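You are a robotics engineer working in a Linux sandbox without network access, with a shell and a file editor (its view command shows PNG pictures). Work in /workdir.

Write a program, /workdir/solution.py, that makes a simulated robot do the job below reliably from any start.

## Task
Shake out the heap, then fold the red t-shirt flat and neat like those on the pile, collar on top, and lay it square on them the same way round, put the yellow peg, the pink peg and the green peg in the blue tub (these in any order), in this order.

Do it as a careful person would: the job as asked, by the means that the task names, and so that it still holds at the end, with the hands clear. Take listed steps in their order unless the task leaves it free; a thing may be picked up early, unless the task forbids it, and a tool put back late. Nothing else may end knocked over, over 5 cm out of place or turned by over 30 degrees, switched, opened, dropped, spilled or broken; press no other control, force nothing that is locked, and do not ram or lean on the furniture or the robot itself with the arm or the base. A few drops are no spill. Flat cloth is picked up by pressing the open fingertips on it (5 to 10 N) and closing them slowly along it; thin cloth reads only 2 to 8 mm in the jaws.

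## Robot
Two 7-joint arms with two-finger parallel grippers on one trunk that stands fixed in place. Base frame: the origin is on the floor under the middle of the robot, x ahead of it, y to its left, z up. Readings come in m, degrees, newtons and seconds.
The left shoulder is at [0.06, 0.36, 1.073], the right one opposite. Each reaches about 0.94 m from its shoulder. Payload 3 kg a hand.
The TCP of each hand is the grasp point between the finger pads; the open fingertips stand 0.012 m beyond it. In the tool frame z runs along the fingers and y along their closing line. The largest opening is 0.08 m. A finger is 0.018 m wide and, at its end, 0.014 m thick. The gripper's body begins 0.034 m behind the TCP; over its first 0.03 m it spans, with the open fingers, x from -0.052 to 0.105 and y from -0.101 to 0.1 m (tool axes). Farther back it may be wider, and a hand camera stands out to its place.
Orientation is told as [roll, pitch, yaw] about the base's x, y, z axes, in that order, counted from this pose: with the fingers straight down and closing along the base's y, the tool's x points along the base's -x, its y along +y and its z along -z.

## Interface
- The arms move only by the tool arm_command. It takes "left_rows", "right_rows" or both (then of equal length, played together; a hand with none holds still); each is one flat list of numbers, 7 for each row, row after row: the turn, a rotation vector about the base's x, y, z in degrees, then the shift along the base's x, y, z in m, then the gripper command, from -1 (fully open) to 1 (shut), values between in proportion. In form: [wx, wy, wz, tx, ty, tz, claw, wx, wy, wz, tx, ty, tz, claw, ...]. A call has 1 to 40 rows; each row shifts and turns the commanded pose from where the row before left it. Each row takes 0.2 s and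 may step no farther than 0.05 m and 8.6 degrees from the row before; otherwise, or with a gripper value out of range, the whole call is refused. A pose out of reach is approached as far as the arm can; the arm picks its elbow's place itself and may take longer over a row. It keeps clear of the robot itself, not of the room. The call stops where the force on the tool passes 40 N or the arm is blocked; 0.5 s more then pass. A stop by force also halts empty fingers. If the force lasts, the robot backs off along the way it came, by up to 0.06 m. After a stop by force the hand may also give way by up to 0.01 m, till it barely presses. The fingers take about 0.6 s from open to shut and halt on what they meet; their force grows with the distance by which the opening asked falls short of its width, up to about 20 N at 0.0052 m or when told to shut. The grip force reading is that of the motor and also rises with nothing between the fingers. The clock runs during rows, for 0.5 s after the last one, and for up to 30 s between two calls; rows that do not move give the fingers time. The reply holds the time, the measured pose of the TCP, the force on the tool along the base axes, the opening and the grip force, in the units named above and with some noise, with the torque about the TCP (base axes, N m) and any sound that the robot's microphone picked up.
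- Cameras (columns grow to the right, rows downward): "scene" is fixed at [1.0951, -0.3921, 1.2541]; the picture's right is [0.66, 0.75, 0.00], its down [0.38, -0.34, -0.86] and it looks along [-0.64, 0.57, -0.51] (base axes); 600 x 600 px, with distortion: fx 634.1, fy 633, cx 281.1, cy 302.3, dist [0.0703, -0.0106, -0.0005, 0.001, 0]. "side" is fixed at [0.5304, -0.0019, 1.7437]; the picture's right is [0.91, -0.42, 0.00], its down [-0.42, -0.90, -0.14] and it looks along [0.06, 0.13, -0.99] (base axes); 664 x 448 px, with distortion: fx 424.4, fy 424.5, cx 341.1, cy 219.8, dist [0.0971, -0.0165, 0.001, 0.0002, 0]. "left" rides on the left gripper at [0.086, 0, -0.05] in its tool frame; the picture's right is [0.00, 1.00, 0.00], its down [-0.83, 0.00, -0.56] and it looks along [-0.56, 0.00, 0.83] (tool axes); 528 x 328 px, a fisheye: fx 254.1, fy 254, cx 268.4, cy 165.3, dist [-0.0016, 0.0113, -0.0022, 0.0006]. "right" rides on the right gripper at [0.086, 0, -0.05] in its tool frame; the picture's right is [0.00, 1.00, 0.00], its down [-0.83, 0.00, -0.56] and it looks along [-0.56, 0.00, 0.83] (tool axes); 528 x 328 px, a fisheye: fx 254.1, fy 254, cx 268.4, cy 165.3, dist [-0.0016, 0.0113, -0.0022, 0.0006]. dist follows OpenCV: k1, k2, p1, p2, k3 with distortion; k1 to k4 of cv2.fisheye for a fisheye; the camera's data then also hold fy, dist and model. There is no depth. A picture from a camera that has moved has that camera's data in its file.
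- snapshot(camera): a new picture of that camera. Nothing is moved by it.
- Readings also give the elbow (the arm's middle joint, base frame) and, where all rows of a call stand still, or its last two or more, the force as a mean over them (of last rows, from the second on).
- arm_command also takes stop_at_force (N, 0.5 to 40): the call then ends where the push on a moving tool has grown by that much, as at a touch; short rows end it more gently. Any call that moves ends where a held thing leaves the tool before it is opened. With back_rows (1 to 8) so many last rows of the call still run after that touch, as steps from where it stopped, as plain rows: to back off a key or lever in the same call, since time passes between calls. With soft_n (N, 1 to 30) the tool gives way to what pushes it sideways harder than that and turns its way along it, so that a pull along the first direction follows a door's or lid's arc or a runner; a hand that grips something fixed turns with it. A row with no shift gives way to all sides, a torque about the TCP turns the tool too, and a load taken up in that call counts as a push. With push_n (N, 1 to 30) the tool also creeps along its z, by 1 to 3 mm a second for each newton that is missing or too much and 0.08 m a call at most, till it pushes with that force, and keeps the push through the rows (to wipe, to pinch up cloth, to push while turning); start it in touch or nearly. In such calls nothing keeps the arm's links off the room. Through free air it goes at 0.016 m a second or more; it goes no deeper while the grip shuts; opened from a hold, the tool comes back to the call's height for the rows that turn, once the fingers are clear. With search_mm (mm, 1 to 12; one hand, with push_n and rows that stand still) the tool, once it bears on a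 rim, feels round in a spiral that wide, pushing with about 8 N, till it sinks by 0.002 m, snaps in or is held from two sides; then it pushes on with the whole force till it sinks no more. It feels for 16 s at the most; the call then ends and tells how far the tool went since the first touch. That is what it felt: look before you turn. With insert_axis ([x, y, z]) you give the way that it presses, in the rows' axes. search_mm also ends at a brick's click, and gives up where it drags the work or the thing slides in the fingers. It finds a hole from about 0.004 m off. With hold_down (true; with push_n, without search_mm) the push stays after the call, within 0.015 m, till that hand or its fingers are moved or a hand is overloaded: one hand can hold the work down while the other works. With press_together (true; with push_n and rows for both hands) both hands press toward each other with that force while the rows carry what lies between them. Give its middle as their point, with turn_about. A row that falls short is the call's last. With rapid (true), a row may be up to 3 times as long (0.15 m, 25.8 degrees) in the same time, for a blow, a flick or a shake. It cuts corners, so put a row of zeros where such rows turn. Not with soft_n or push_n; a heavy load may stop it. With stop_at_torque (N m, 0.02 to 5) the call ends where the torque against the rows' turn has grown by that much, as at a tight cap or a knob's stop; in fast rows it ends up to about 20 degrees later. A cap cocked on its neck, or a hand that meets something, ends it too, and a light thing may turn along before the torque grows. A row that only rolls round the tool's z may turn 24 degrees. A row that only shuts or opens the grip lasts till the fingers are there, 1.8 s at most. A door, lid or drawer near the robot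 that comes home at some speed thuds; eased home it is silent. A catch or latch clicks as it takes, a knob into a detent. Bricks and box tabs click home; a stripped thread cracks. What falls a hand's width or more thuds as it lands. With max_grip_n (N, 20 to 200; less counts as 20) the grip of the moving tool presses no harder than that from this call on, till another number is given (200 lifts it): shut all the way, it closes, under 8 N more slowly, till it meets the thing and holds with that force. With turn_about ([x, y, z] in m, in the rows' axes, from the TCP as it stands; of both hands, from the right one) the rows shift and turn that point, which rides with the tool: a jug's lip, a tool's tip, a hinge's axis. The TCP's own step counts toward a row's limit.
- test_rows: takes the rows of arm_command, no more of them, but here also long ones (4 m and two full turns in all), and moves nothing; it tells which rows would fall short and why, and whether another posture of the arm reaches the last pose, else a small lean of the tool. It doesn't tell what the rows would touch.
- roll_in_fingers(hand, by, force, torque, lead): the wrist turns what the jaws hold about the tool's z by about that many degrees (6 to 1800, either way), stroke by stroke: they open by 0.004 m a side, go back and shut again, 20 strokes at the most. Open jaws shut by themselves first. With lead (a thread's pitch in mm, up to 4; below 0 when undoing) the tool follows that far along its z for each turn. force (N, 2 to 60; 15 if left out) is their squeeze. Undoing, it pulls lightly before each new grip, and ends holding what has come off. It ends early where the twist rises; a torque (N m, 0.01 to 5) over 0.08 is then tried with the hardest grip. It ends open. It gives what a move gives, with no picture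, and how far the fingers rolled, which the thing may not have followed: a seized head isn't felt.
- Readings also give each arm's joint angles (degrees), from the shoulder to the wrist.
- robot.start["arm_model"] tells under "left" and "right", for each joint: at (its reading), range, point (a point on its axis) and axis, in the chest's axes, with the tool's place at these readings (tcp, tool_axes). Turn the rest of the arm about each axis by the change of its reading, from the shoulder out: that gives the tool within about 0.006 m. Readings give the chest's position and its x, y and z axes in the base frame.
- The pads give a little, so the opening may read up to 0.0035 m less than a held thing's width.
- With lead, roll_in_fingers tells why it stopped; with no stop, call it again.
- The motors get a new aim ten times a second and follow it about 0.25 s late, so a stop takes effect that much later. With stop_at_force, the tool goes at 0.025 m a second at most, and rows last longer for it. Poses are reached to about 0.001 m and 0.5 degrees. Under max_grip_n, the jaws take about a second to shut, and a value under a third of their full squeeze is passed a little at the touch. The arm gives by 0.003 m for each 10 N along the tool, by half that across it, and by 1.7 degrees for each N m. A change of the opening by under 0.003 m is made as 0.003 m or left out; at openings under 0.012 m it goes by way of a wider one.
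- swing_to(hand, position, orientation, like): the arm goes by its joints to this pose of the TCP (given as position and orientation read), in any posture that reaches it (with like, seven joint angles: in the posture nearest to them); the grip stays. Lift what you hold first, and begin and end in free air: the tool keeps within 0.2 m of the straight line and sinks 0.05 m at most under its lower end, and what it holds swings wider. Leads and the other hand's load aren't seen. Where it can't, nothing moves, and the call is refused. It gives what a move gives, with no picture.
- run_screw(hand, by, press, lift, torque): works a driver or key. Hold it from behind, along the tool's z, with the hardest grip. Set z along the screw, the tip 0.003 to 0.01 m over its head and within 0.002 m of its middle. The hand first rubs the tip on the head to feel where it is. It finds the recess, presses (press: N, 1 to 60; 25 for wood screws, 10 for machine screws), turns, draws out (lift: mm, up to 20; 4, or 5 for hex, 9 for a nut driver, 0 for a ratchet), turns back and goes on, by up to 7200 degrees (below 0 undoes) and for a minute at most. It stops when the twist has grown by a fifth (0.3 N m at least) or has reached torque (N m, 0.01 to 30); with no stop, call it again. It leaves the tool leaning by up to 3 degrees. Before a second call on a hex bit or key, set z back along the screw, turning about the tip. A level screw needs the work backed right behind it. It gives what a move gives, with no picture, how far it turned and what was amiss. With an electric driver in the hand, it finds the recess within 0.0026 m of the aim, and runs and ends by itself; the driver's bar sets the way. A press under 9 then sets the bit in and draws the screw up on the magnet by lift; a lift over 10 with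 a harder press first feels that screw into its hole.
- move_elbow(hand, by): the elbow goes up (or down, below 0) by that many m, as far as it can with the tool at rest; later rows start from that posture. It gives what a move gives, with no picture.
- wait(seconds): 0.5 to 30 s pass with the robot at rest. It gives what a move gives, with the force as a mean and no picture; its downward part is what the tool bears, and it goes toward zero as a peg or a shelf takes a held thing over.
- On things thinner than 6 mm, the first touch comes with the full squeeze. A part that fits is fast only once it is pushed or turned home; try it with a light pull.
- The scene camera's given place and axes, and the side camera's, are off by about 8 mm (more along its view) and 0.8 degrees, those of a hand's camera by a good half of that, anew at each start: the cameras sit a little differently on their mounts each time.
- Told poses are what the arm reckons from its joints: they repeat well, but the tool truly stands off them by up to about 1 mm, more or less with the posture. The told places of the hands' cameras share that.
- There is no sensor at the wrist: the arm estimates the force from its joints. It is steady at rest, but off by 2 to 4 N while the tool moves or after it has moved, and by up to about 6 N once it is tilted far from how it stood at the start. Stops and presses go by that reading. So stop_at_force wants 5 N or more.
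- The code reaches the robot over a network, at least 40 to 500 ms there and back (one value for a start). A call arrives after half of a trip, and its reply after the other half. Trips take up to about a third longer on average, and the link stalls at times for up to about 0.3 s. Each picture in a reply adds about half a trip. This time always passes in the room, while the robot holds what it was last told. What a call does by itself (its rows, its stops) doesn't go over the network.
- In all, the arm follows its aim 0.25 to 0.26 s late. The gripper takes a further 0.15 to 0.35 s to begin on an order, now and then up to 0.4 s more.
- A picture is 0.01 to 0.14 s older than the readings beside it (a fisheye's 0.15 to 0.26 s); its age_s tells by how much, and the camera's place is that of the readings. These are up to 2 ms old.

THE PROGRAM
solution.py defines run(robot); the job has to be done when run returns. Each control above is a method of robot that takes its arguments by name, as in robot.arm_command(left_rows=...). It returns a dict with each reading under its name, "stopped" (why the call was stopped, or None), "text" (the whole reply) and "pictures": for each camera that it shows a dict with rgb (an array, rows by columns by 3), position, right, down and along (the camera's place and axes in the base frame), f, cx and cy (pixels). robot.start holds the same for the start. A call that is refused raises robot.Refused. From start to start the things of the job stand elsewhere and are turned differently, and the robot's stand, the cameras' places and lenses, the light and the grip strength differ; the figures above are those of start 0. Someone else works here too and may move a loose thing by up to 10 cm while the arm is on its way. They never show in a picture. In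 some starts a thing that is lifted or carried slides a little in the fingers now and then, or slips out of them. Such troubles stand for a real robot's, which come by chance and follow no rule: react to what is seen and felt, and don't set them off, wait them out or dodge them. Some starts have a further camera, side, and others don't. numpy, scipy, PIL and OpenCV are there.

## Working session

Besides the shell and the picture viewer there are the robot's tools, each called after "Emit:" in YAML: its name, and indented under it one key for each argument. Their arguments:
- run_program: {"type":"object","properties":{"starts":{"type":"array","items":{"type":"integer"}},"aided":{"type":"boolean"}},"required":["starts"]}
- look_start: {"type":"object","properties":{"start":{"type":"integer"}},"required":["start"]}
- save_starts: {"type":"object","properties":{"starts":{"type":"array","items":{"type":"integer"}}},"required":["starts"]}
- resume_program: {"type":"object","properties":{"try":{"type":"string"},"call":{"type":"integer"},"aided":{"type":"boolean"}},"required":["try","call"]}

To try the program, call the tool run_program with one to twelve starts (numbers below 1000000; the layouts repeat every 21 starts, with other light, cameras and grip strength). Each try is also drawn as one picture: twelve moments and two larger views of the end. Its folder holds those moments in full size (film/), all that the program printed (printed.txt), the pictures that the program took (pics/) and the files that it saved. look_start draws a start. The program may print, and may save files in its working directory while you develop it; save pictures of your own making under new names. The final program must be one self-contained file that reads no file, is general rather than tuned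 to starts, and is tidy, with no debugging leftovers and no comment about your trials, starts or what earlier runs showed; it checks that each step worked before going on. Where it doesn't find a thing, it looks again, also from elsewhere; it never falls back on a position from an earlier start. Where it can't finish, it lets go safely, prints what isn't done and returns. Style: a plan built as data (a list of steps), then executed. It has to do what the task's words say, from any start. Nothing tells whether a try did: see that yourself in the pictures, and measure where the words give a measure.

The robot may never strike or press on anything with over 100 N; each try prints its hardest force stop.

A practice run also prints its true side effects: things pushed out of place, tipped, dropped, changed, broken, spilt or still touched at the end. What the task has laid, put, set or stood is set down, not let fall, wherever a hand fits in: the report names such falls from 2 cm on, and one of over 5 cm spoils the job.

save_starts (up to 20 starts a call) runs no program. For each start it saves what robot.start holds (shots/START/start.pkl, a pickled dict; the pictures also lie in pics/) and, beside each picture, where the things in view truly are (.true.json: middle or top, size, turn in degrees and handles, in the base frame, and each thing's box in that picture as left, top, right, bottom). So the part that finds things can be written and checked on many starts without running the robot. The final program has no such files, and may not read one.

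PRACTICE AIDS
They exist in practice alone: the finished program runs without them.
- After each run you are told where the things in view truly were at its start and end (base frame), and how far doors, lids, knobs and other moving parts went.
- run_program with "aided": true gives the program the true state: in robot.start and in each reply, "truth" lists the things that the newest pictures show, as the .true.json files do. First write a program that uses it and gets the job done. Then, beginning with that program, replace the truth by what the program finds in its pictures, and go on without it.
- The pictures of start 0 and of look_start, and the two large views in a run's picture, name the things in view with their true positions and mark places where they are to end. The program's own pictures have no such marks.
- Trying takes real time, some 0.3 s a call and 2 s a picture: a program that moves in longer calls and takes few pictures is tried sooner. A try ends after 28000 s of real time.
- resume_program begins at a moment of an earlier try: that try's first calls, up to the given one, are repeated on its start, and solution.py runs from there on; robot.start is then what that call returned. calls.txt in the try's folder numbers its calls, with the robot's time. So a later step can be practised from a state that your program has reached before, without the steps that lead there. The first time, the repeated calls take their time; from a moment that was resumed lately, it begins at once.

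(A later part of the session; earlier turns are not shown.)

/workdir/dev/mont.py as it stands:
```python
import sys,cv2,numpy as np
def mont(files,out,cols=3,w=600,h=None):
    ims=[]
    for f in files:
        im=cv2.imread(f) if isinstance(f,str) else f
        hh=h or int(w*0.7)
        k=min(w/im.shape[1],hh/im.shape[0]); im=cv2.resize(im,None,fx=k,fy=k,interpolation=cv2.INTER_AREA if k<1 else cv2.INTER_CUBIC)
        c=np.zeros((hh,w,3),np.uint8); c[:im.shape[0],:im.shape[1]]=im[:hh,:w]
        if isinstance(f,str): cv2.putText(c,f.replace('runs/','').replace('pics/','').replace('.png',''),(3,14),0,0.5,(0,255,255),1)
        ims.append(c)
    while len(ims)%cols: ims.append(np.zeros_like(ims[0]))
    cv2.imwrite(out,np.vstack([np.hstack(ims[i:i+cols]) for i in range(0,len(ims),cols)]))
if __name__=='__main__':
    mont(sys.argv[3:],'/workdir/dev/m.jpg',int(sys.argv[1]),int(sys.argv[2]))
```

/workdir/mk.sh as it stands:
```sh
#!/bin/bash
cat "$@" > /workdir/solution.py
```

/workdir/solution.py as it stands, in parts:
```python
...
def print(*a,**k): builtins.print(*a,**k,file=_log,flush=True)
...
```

Emit:
run_program:
  starts: [0,2,7,8,3,19]
  aided: true

```text
start 0: the program crashed; ended at 68 s after 31 calls; force stops 0; side effects: child tee is still touched; picture: runs/008_start0/film.png
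truly, at the start (base frame, m): small red t-shirt middle [0.77, -0.113, 0.775], its own corners (two of the hem, then the upper outer ends) [[0.763, -0.157, 0.741], [0.743, -0.107, 0.742], [0.76, 0.003, 0.741], [0.828, -0.153, 0.741]], the middle of its top edge [0.771, -0.083, 0.796], 18% lying open; yellow peg middle [0.555, 0.381, 0.749], turned -144.0 degrees; peg tub top [0.643, 0.187, 0.744], turned -58.0 degrees; pink peg middle [0.641, 0.384, 0.749], turned -94.0 degrees; green peg middle [0.702, 0.365, 0.749], turned -90.0 degrees; blue tub middle [0.643, 0.187, 0.765], turned -58.0 degrees
truly, at the end (base frame, m): small red t-shirt middle [0.708, -0.128, 1.205], its own corners (two of the hem, then the upper outer ends) [[0.716, -0.111, 1.457], [0.75, -0.151, 1.227], [0.645, -0.105, 0.99], [0.752, -0.1, 1.141]], the middle of its top edge [0.697, -0.071, 1.037], 9% lying open; yellow peg middle [0.555, 0.381, 0.749], turned -144.0 degrees; peg tub top [0.643, 0.187, 0.744], turned -58.0 degrees; pink peg middle [0.641, 0.384, 0.749], turned -94.0 degrees; green peg middle [0.702, 0.365, 0.749], turned -90.0 degrees
Traceback (most recent call last):
  File "solution.py", line 120, in run
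    air(b,'right',1-k)
    ~~~^^^^^^^^^^^^^^^
  File "solution.py", line 93, in air
    raise RuntimeError('air')
RuntimeError: air

start 2: the program crashed; ended at 39 s after 22 calls; force stops 0; side effects: child tee is still touched; picture: runs/008_start2/film.png
truly, at the start (base frame, m): small red t-shirt middle [0.767, -0.11, 0.772], its own corners (two of the hem, then the upper outer ends) [[0.846, -0.105, 0.741], [0.774, -0.114, 0.741], [0.718, -0.011, 0.741], [0.822, -0.186, 0.741]], the middle of its top edge [0.683, -0.087, 0.745], 20% lying open; yellow peg middle [0.584, 0.412, 0.749], turned -92.0 degrees; peg tub top [0.608, 0.218, 0.744], turned -97.0 degrees; pink peg middle [0.635, 0.358, 0.749], turned -83.0 degrees; green peg middle [0.687, 0.375, 0.749], turned -92.0 degrees; blue tub middle [0.608, 0.218, 0.765], turned -97.0 degrees
truly, at the end (base frame, m): small red t-shirt middle [0.702, -0.092, 1.167], its own corners (two of the hem, then the upper outer ends) [[0.686, -0.141, 0.95], [0.726, -0.136, 1.111], [0.713, -0.073, 1.416], [0.683, -0.064, 0.966]], the middle of its top edge [0.729, -0.132, 1.183], 8% lying open; yellow peg middle [0.584, 0.412, 0.749], turned -92.0 degrees; peg tub top [0.608, 0.218, 0.744], turned -97.0 degrees; pink peg middle [0.635, 0.358, 0.749], turned -83.0 degrees; green peg middle [0.687, 0.375, 0.749], turned -92.0 degrees; blue tub middle [0.608, 0.218, 0.765], turned -97.0 degrees; wooden grill knob middle [1.086, -0.039, 1.537], turned 179.0 degrees
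Traceback (most recent call last):
  File "solution.py", line 116, in run
    k=np.argmin(c[:2,2]); air(b,'left',k)
                          ~~~^^^^^^^^^^^^
  File "solution.py", line 93, in air
    raise RuntimeError('air')
RuntimeError: air

start 7: the program crashed; ended at 46 s after 22 calls; force stops 0; side effects: child tee is still touched; picture: runs/008_start7/film.png
truly, at the start (base frame, m): small red t-shirt middle [0.77, -0.037, 0.775], its own corners (two of the hem, then the upper outer ends) [[0.777, 0.007, 0.741], [0.797, -0.043, 0.742], [0.779, -0.153, 0.741], [0.712, 0.003, 0.741]], the middle of its top edge [0.769, -0.066, 0.797], 18% lying open; yellow peg middle [0.584, 0.42, 0.749], turned -93.0 degrees; peg tub top [0.641, 0.296, 0.744], turned -94.0 degrees; pink peg middle [0.63, 0.442, 0.749], turned -83.0 degrees; green peg middle [0.684, 0.449, 0.749], turned -96.0 degrees; blue tub middle [0.641, 0.296, 0.765], turned -94.0 degrees
truly, at the end (base frame, m): small red t-shirt middle [0.724, -0.084, 1.257], its own corners (two of the hem, then the upper outer ends) [[0.722, -0.132, 1.037], [0.669, -0.124, 1.203], [0.711, -0.097, 1.445], [0.717, -0.059, 1.057]], the middle of its top edge [0.655, -0.105, 1.302], 9% lying open; yellow peg middle [0.584, 0.42, 0.749], turned -93.0 degrees; peg tub top [0.641, 0.296, 0.744], turned -94.0 degrees; pink peg middle [0.63, 0.442, 0.749], turned -83.0 degrees; green peg middle [0.684, 0.449, 0.749], turned -96.0 degrees; wooden grill knob middle [1.082, -0.009, 1.537], turned -179.0 degrees; fire brick middle [1.117, -0.254, 1.523], turned -90.0 degrees
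Traceback (most recent call last):
  File "solution.py", line 116, in run
    k=np.argmin(c[:2,2]); air(b,'left',k)
                          ~~~^^^^^^^^^^^^
  File "solution.py", line 93, in air
    raise RuntimeError('air')
RuntimeError: air

start 8: the program crashed; ended at 61 s after 31 calls; force stops 0; side effects: child tee is still touched; picture: runs/008_start8/film.png
truly, at the start (base frame, m): small red t-shirt middle [0.77, -0.013, 0.775], its own corners (two of the hem, then the upper outer ends) [[0.763, -0.057, 0.741], [0.743, -0.007, 0.742], [0.76, 0.103, 0.741], [0.828, -0.053, 0.741]], the middle of its top edge [0.771, 0.017, 0.796], 18% lying open; yellow peg middle [0.57, 0.49, 0.749], turned -93.0 degrees; peg tub top [0.626, 0.324, 0.744], turned -85.0 degrees; pink peg middle [0.633, 0.49, 0.749], turned -107.0 degrees; green peg middle [0.709, 0.501, 0.749], turned -59.0 degrees; blue tub middle [0.626, 0.324, 0.765], turned -85.0 degrees
truly, at the end (base frame, m): small red t-shirt middle [0.716, -0.122, 1.239], its own corners (two of the hem, then the upper outer ends) [[0.709, -0.105, 1.458], [0.687, -0.057, 1.209], [0.736, -0.172, 1.011], [0.696, -0.081, 1.2]], the middle of its top edge [0.747, -0.108, 1.096], 10% lying open; yellow peg middle [0.57, 0.49, 0.749], turned -93.0 degrees; peg tub top [0.626, 0.324, 0.744], turned -85.0 degrees; pink peg middle [0.633, 0.49, 0.749], turned -107.0 degrees; green peg middle [0.709, 0.501, 0.749], turned -59.0 degrees; wooden grill knob middle [1.081, 0.055, 1.537], turned 180.0 degrees
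Traceback (most recent call last):
  File "solution.py", line 120, in run
    air(b,'right',1-k)
    ~~~^^^^^^^^^^^^^^^
  File "solution.py", line 93, in air
    raise RuntimeError('air')
RuntimeError: air

start 3: the program crashed; ended at 68 s after 31 calls; force stops 0; side effects: child tee is still touched; picture: runs/008_start3/film.png
truly, at the start (base frame, m): small red t-shirt middle [0.77, -0.063, 0.775], its own corners (two of the hem, then the upper outer ends) [[0.763, -0.107, 0.741], [0.743, -0.057, 0.742], [0.76, 0.053, 0.741], [0.828, -0.103, 0.741]], the middle of its top edge [0.771, -0.033, 0.796], 18% lying open; yellow peg middle [0.561, 0.465, 0.749], turned 102.0 degrees; peg tub top [0.635, 0.287, 0.744], turned -67.0 degrees; pink peg middle [0.621, 0.459, 0.749], turned -80.0 degrees; green peg middle [0.69, 0.451, 0.749], turned -70.0 degrees; blue tub middle [0.635, 0.287, 0.765], turned -67.0 degrees; folded green t-shirt middle [0.889, 0.269, 0.771], turned -95.0 degrees; folded blue t-shirt middle [0.89, 0.266, 0.75], turned -97.0 degrees
truly, at the end (base frame, m): small red t-shirt middle [0.687, -0.123, 1.217], its own corners (two of the hem, then the upper outer ends) [[0.716, -0.12, 1.453], [0.722, -0.101, 1.249], [0.626, -0.121, 1.008], [0.724, -0.089, 1.135]], the middle of its top edge [0.644, -0.11, 1.054], 8% lying open; yellow peg middle [0.561, 0.465, 0.749], turned 102.0 degrees; peg tub top [0.635, 0.287, 0.744], turned -67.0 degrees; pink peg middle [0.621, 0.459, 0.749], turned -80.0 degrees; green peg middle [0.69, 0.451, 0.749], turned -70.0 degrees
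Traceback (most recent call last):
  File "solution.py", line 120, in run
    air(b,'right',1-k)
    ~~~^^^^^^^^^^^^^^^
  File "solution.py", line 93, in air
    raise RuntimeError('air')
RuntimeError: air

start 19: the program crashed; ended at 45 s after 22 calls; force stops 0; side effects: child tee is still touched; picture: runs/008_start19/film.png
truly, at the start (base frame, m): small red t-shirt middle [0.767, -0.01, 0.772], its own corners (two of the hem, then the upper outer ends) [[0.846, -0.005, 0.741], [0.774, -0.014, 0.741], [0.718, 0.089, 0.741], [0.822, -0.086, 0.741]], the middle of its top edge [0.683, 0.013, 0.745], 20% lying open; yellow peg middle [0.58, 0.504, 0.749], turned -101.0 degrees; peg tub top [0.645, 0.342, 0.744], turned -96.0 degrees; pink peg middle [0.63, 0.505, 0.749], turned -95.0 degrees; green peg middle [0.687, 0.482, 0.749], turned -74.0 degrees; blue tub middle [0.645, 0.342, 0.765], turned -96.0 degrees
truly, at the end (base frame, m): small red t-shirt middle [0.714, -0.1, 1.184], its own corners (two of the hem, then the upper outer ends) [[0.697, -0.151, 0.964], [0.745, -0.122, 1.124], [0.712, -0.071, 1.436], [0.718, -0.074, 0.986]], the middle of its top edge [0.714, -0.151, 1.212], 8% lying open; yellow peg middle [0.58, 0.504, 0.749], turned -101.0 degrees; peg tub top [0.645, 0.342, 0.744], turned -96.0 degrees; pink peg middle [0.63, 0.505, 0.749], turned -95.0 degrees; green peg middle [0.687, 0.482, 0.749], turned -74.0 degrees; washing basket middle [0.797, -0.401, 0.785], turned 8.0 degrees; fire brick middle [1.113, -0.206, 1.523], turned -88.0 degrees
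Traceback (most recent call last):
  File "solution.py", line 116, in run
    k=np.argmin(c[:2,2]); air(b,'left',k)
                          ~~~^^^^^^^^^^^^
  File "solution.py", line 93, in air
    raise RuntimeError('air')
RuntimeError: air
```

```bash
cd /workdir; python3 dev/mont.py 3 600 $(for d in runs/008_*; do ls $d/pics/*right.png | tail -1; done); for d in runs/008_*; do echo $d; grep 'SHORT\|limit' $d/log.txt | cut -c1-300; grep wall $d/log.txt | tail -1; done
```

```text
runs/008_start0
[air shut] t=64.6 wall=411 stop=None
runs/008_start19
[air shut] t=41.9 wall=240 stop=None
runs/008_start2
[air shut] t=35.5 wall=237 stop=None
runs/008_start3
SHORT right [ 0.75096802 -0.09565625  1.263     ] [ 0.7328 -0.1029  1.2627]  [0.8, 7.4, 21.1, 99.6, -5.6, 28.4, 3.8]
[air shut] t=63.7 wall=413 stop=None
runs/008_start7
[air shut] t=42.1 wall=302 stop=None
runs/008_start8
[air shut] t=58.1 wall=394 stop=None
```

View /workdir/dev/m.jpg

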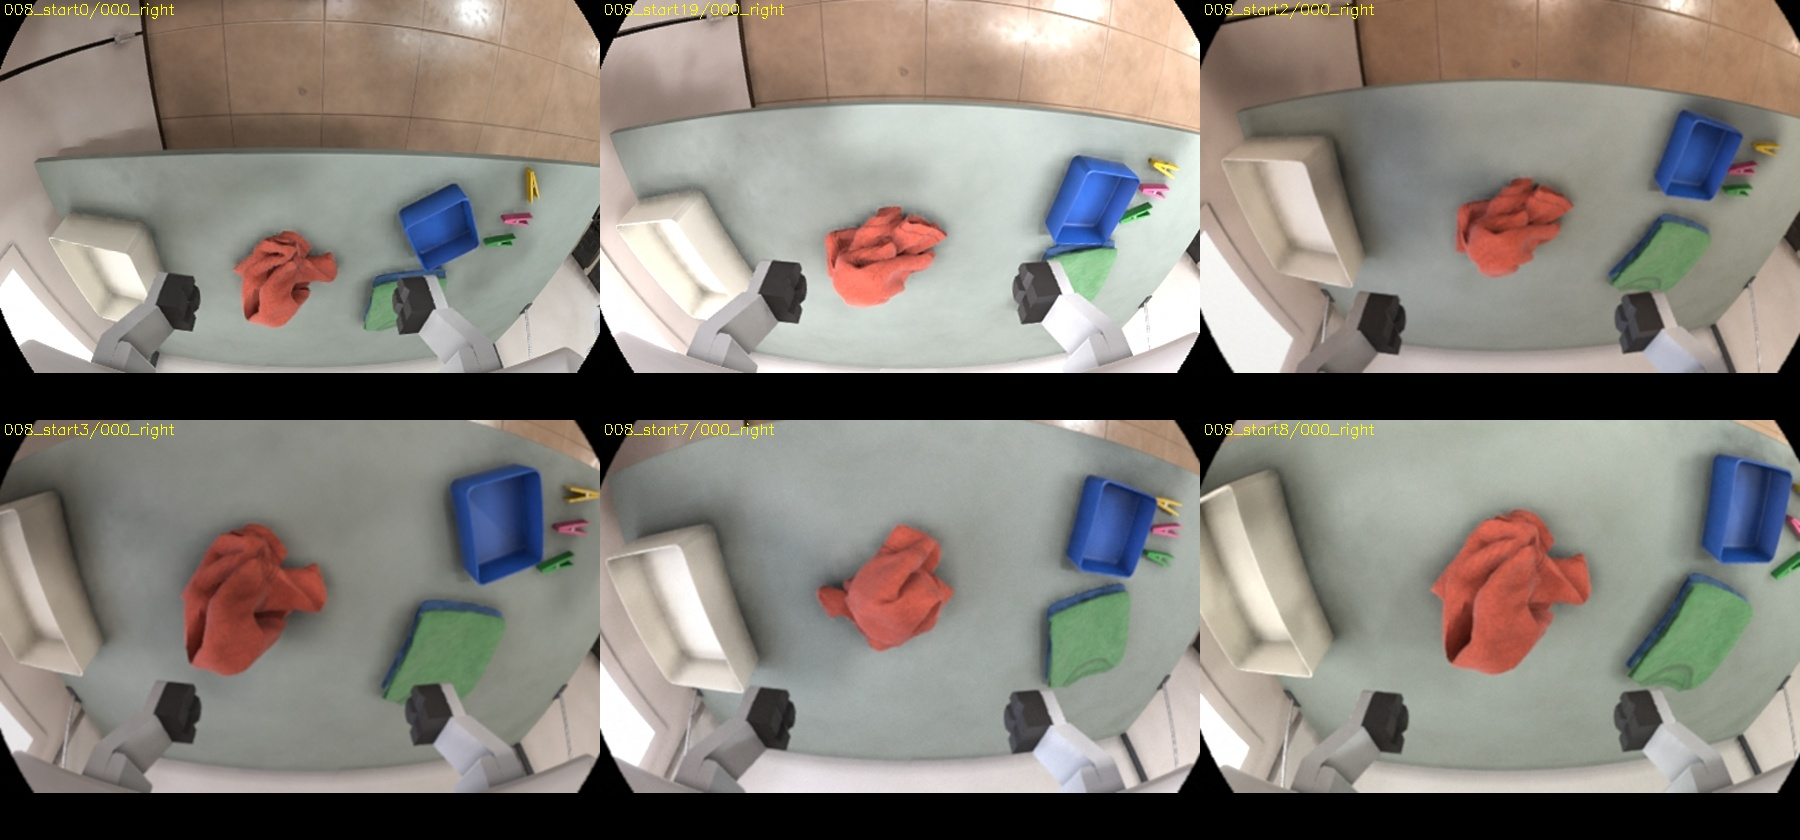

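```bash
cd /workdir
cat > /tmp/c.py <<'E'
import pickle,json,numpy as np,cv2,glob
def project(pic,P):
    d=np.asarray(P,float)-pic['position']; x,y,z=d@pic['right'],d@pic['down'],d@pic['along']; k=pic['dist']
    if pic['model']=='fisheye':
        r=np.hypot(x,y)+1e-9; t=np.arctan2(r,z); s=t*(1+k[0]*t**2+k[1]*t**4+k[2]*t**6+k[3]*t**8)/r; u,v=x*s,y*s
    else:
        x,y=x/z,y/z; r=x*x+y*y; s=1+k[0]*r+k[1]*r*r; u,v=x*s,y*s
    return np.stack([pic['cx']+pic['f']*u,pic['cy']+pic['fy']*v],-1)
from collections import defaultdict
S=defaultdict(list); img=np.full((700,700,3),255,np.uint8); fm=[]
for i in range(40):
    s=pickle.load(open(f'shots/{i}/start.pkl','rb'))
    for c in('left','right'):
        pic=s['pictures'][c]; rgb=cv2.GaussianBlur(pic['rgb'].astype(np.float32),(0,0),0.8)+8
        fm.append(pic['rgb'])
        L=np.log(rgb); ab=np.stack([L[...,0]-L[...,1],L[...,2]-L[...,1]],-1)
        g=np.stack(np.meshgrid(np.arange(.6,1,.02),np.arange(-.3,.5,.02),[.74]),-1).reshape(-1,3); uv=project(pic,g).round().astype(int)
        ok=(uv[:,0]>0)&(uv[:,0]<528)&(uv[:,1]>0)&(uv[:,1]<228); t=np.median(ab[uv[ok,1],uv[ok,0]],0); S['table'].append(t)
        ab-=t
        sub=(slice(0,228,3),slice(40,490,3))
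        for p,col in zip(ab[sub].reshape(-1,2),pic['rgb'][sub].reshape(-1,3)):
            x,y=int(350+p[0]*200),int(350-p[1]*200)
            if 0<=x<700 and 0<=y<700: img[y,x]=col[::-1]
for k in np.arange(-1.5,1.6,.5):
    cv2.line(img,(int(350+k*200),0),(int(350+k*200),699),(200,200,200)); cv2.line(img,(0,int(350+k*200)),(699,int(350+k*200)),(200,200,200))
print(np.percentile(S['table'],[0,50,100],axis=0))
fm=np.array(fm,np.float32).mean(0).astype(np.uint8)[...,::-1]
o=np.full((700,700+660,3),255,np.uint8); o[:,:700]=img; o[:410,700:]=cv2.resize(fm,(660,410)); cv2.imwrite('dev/m.jpg',o)
print({k:set((s['pictures'][k]['rgb'].shape,s['pictures'][k]['f']) for s in [pickle.load(open(f'shots/{i}/start.pkl','rb')) for i in range(8)]) for k in ('left',)})
E
python3 /tmp/c.py
```

```text
[[-0.07842445 -0.2731781 ]
 [-0.02109611 -0.05890131]
 [ 0.22292566  0.0237093 ]]
{'left': {((328, 528, 3), 254.1)}}
```

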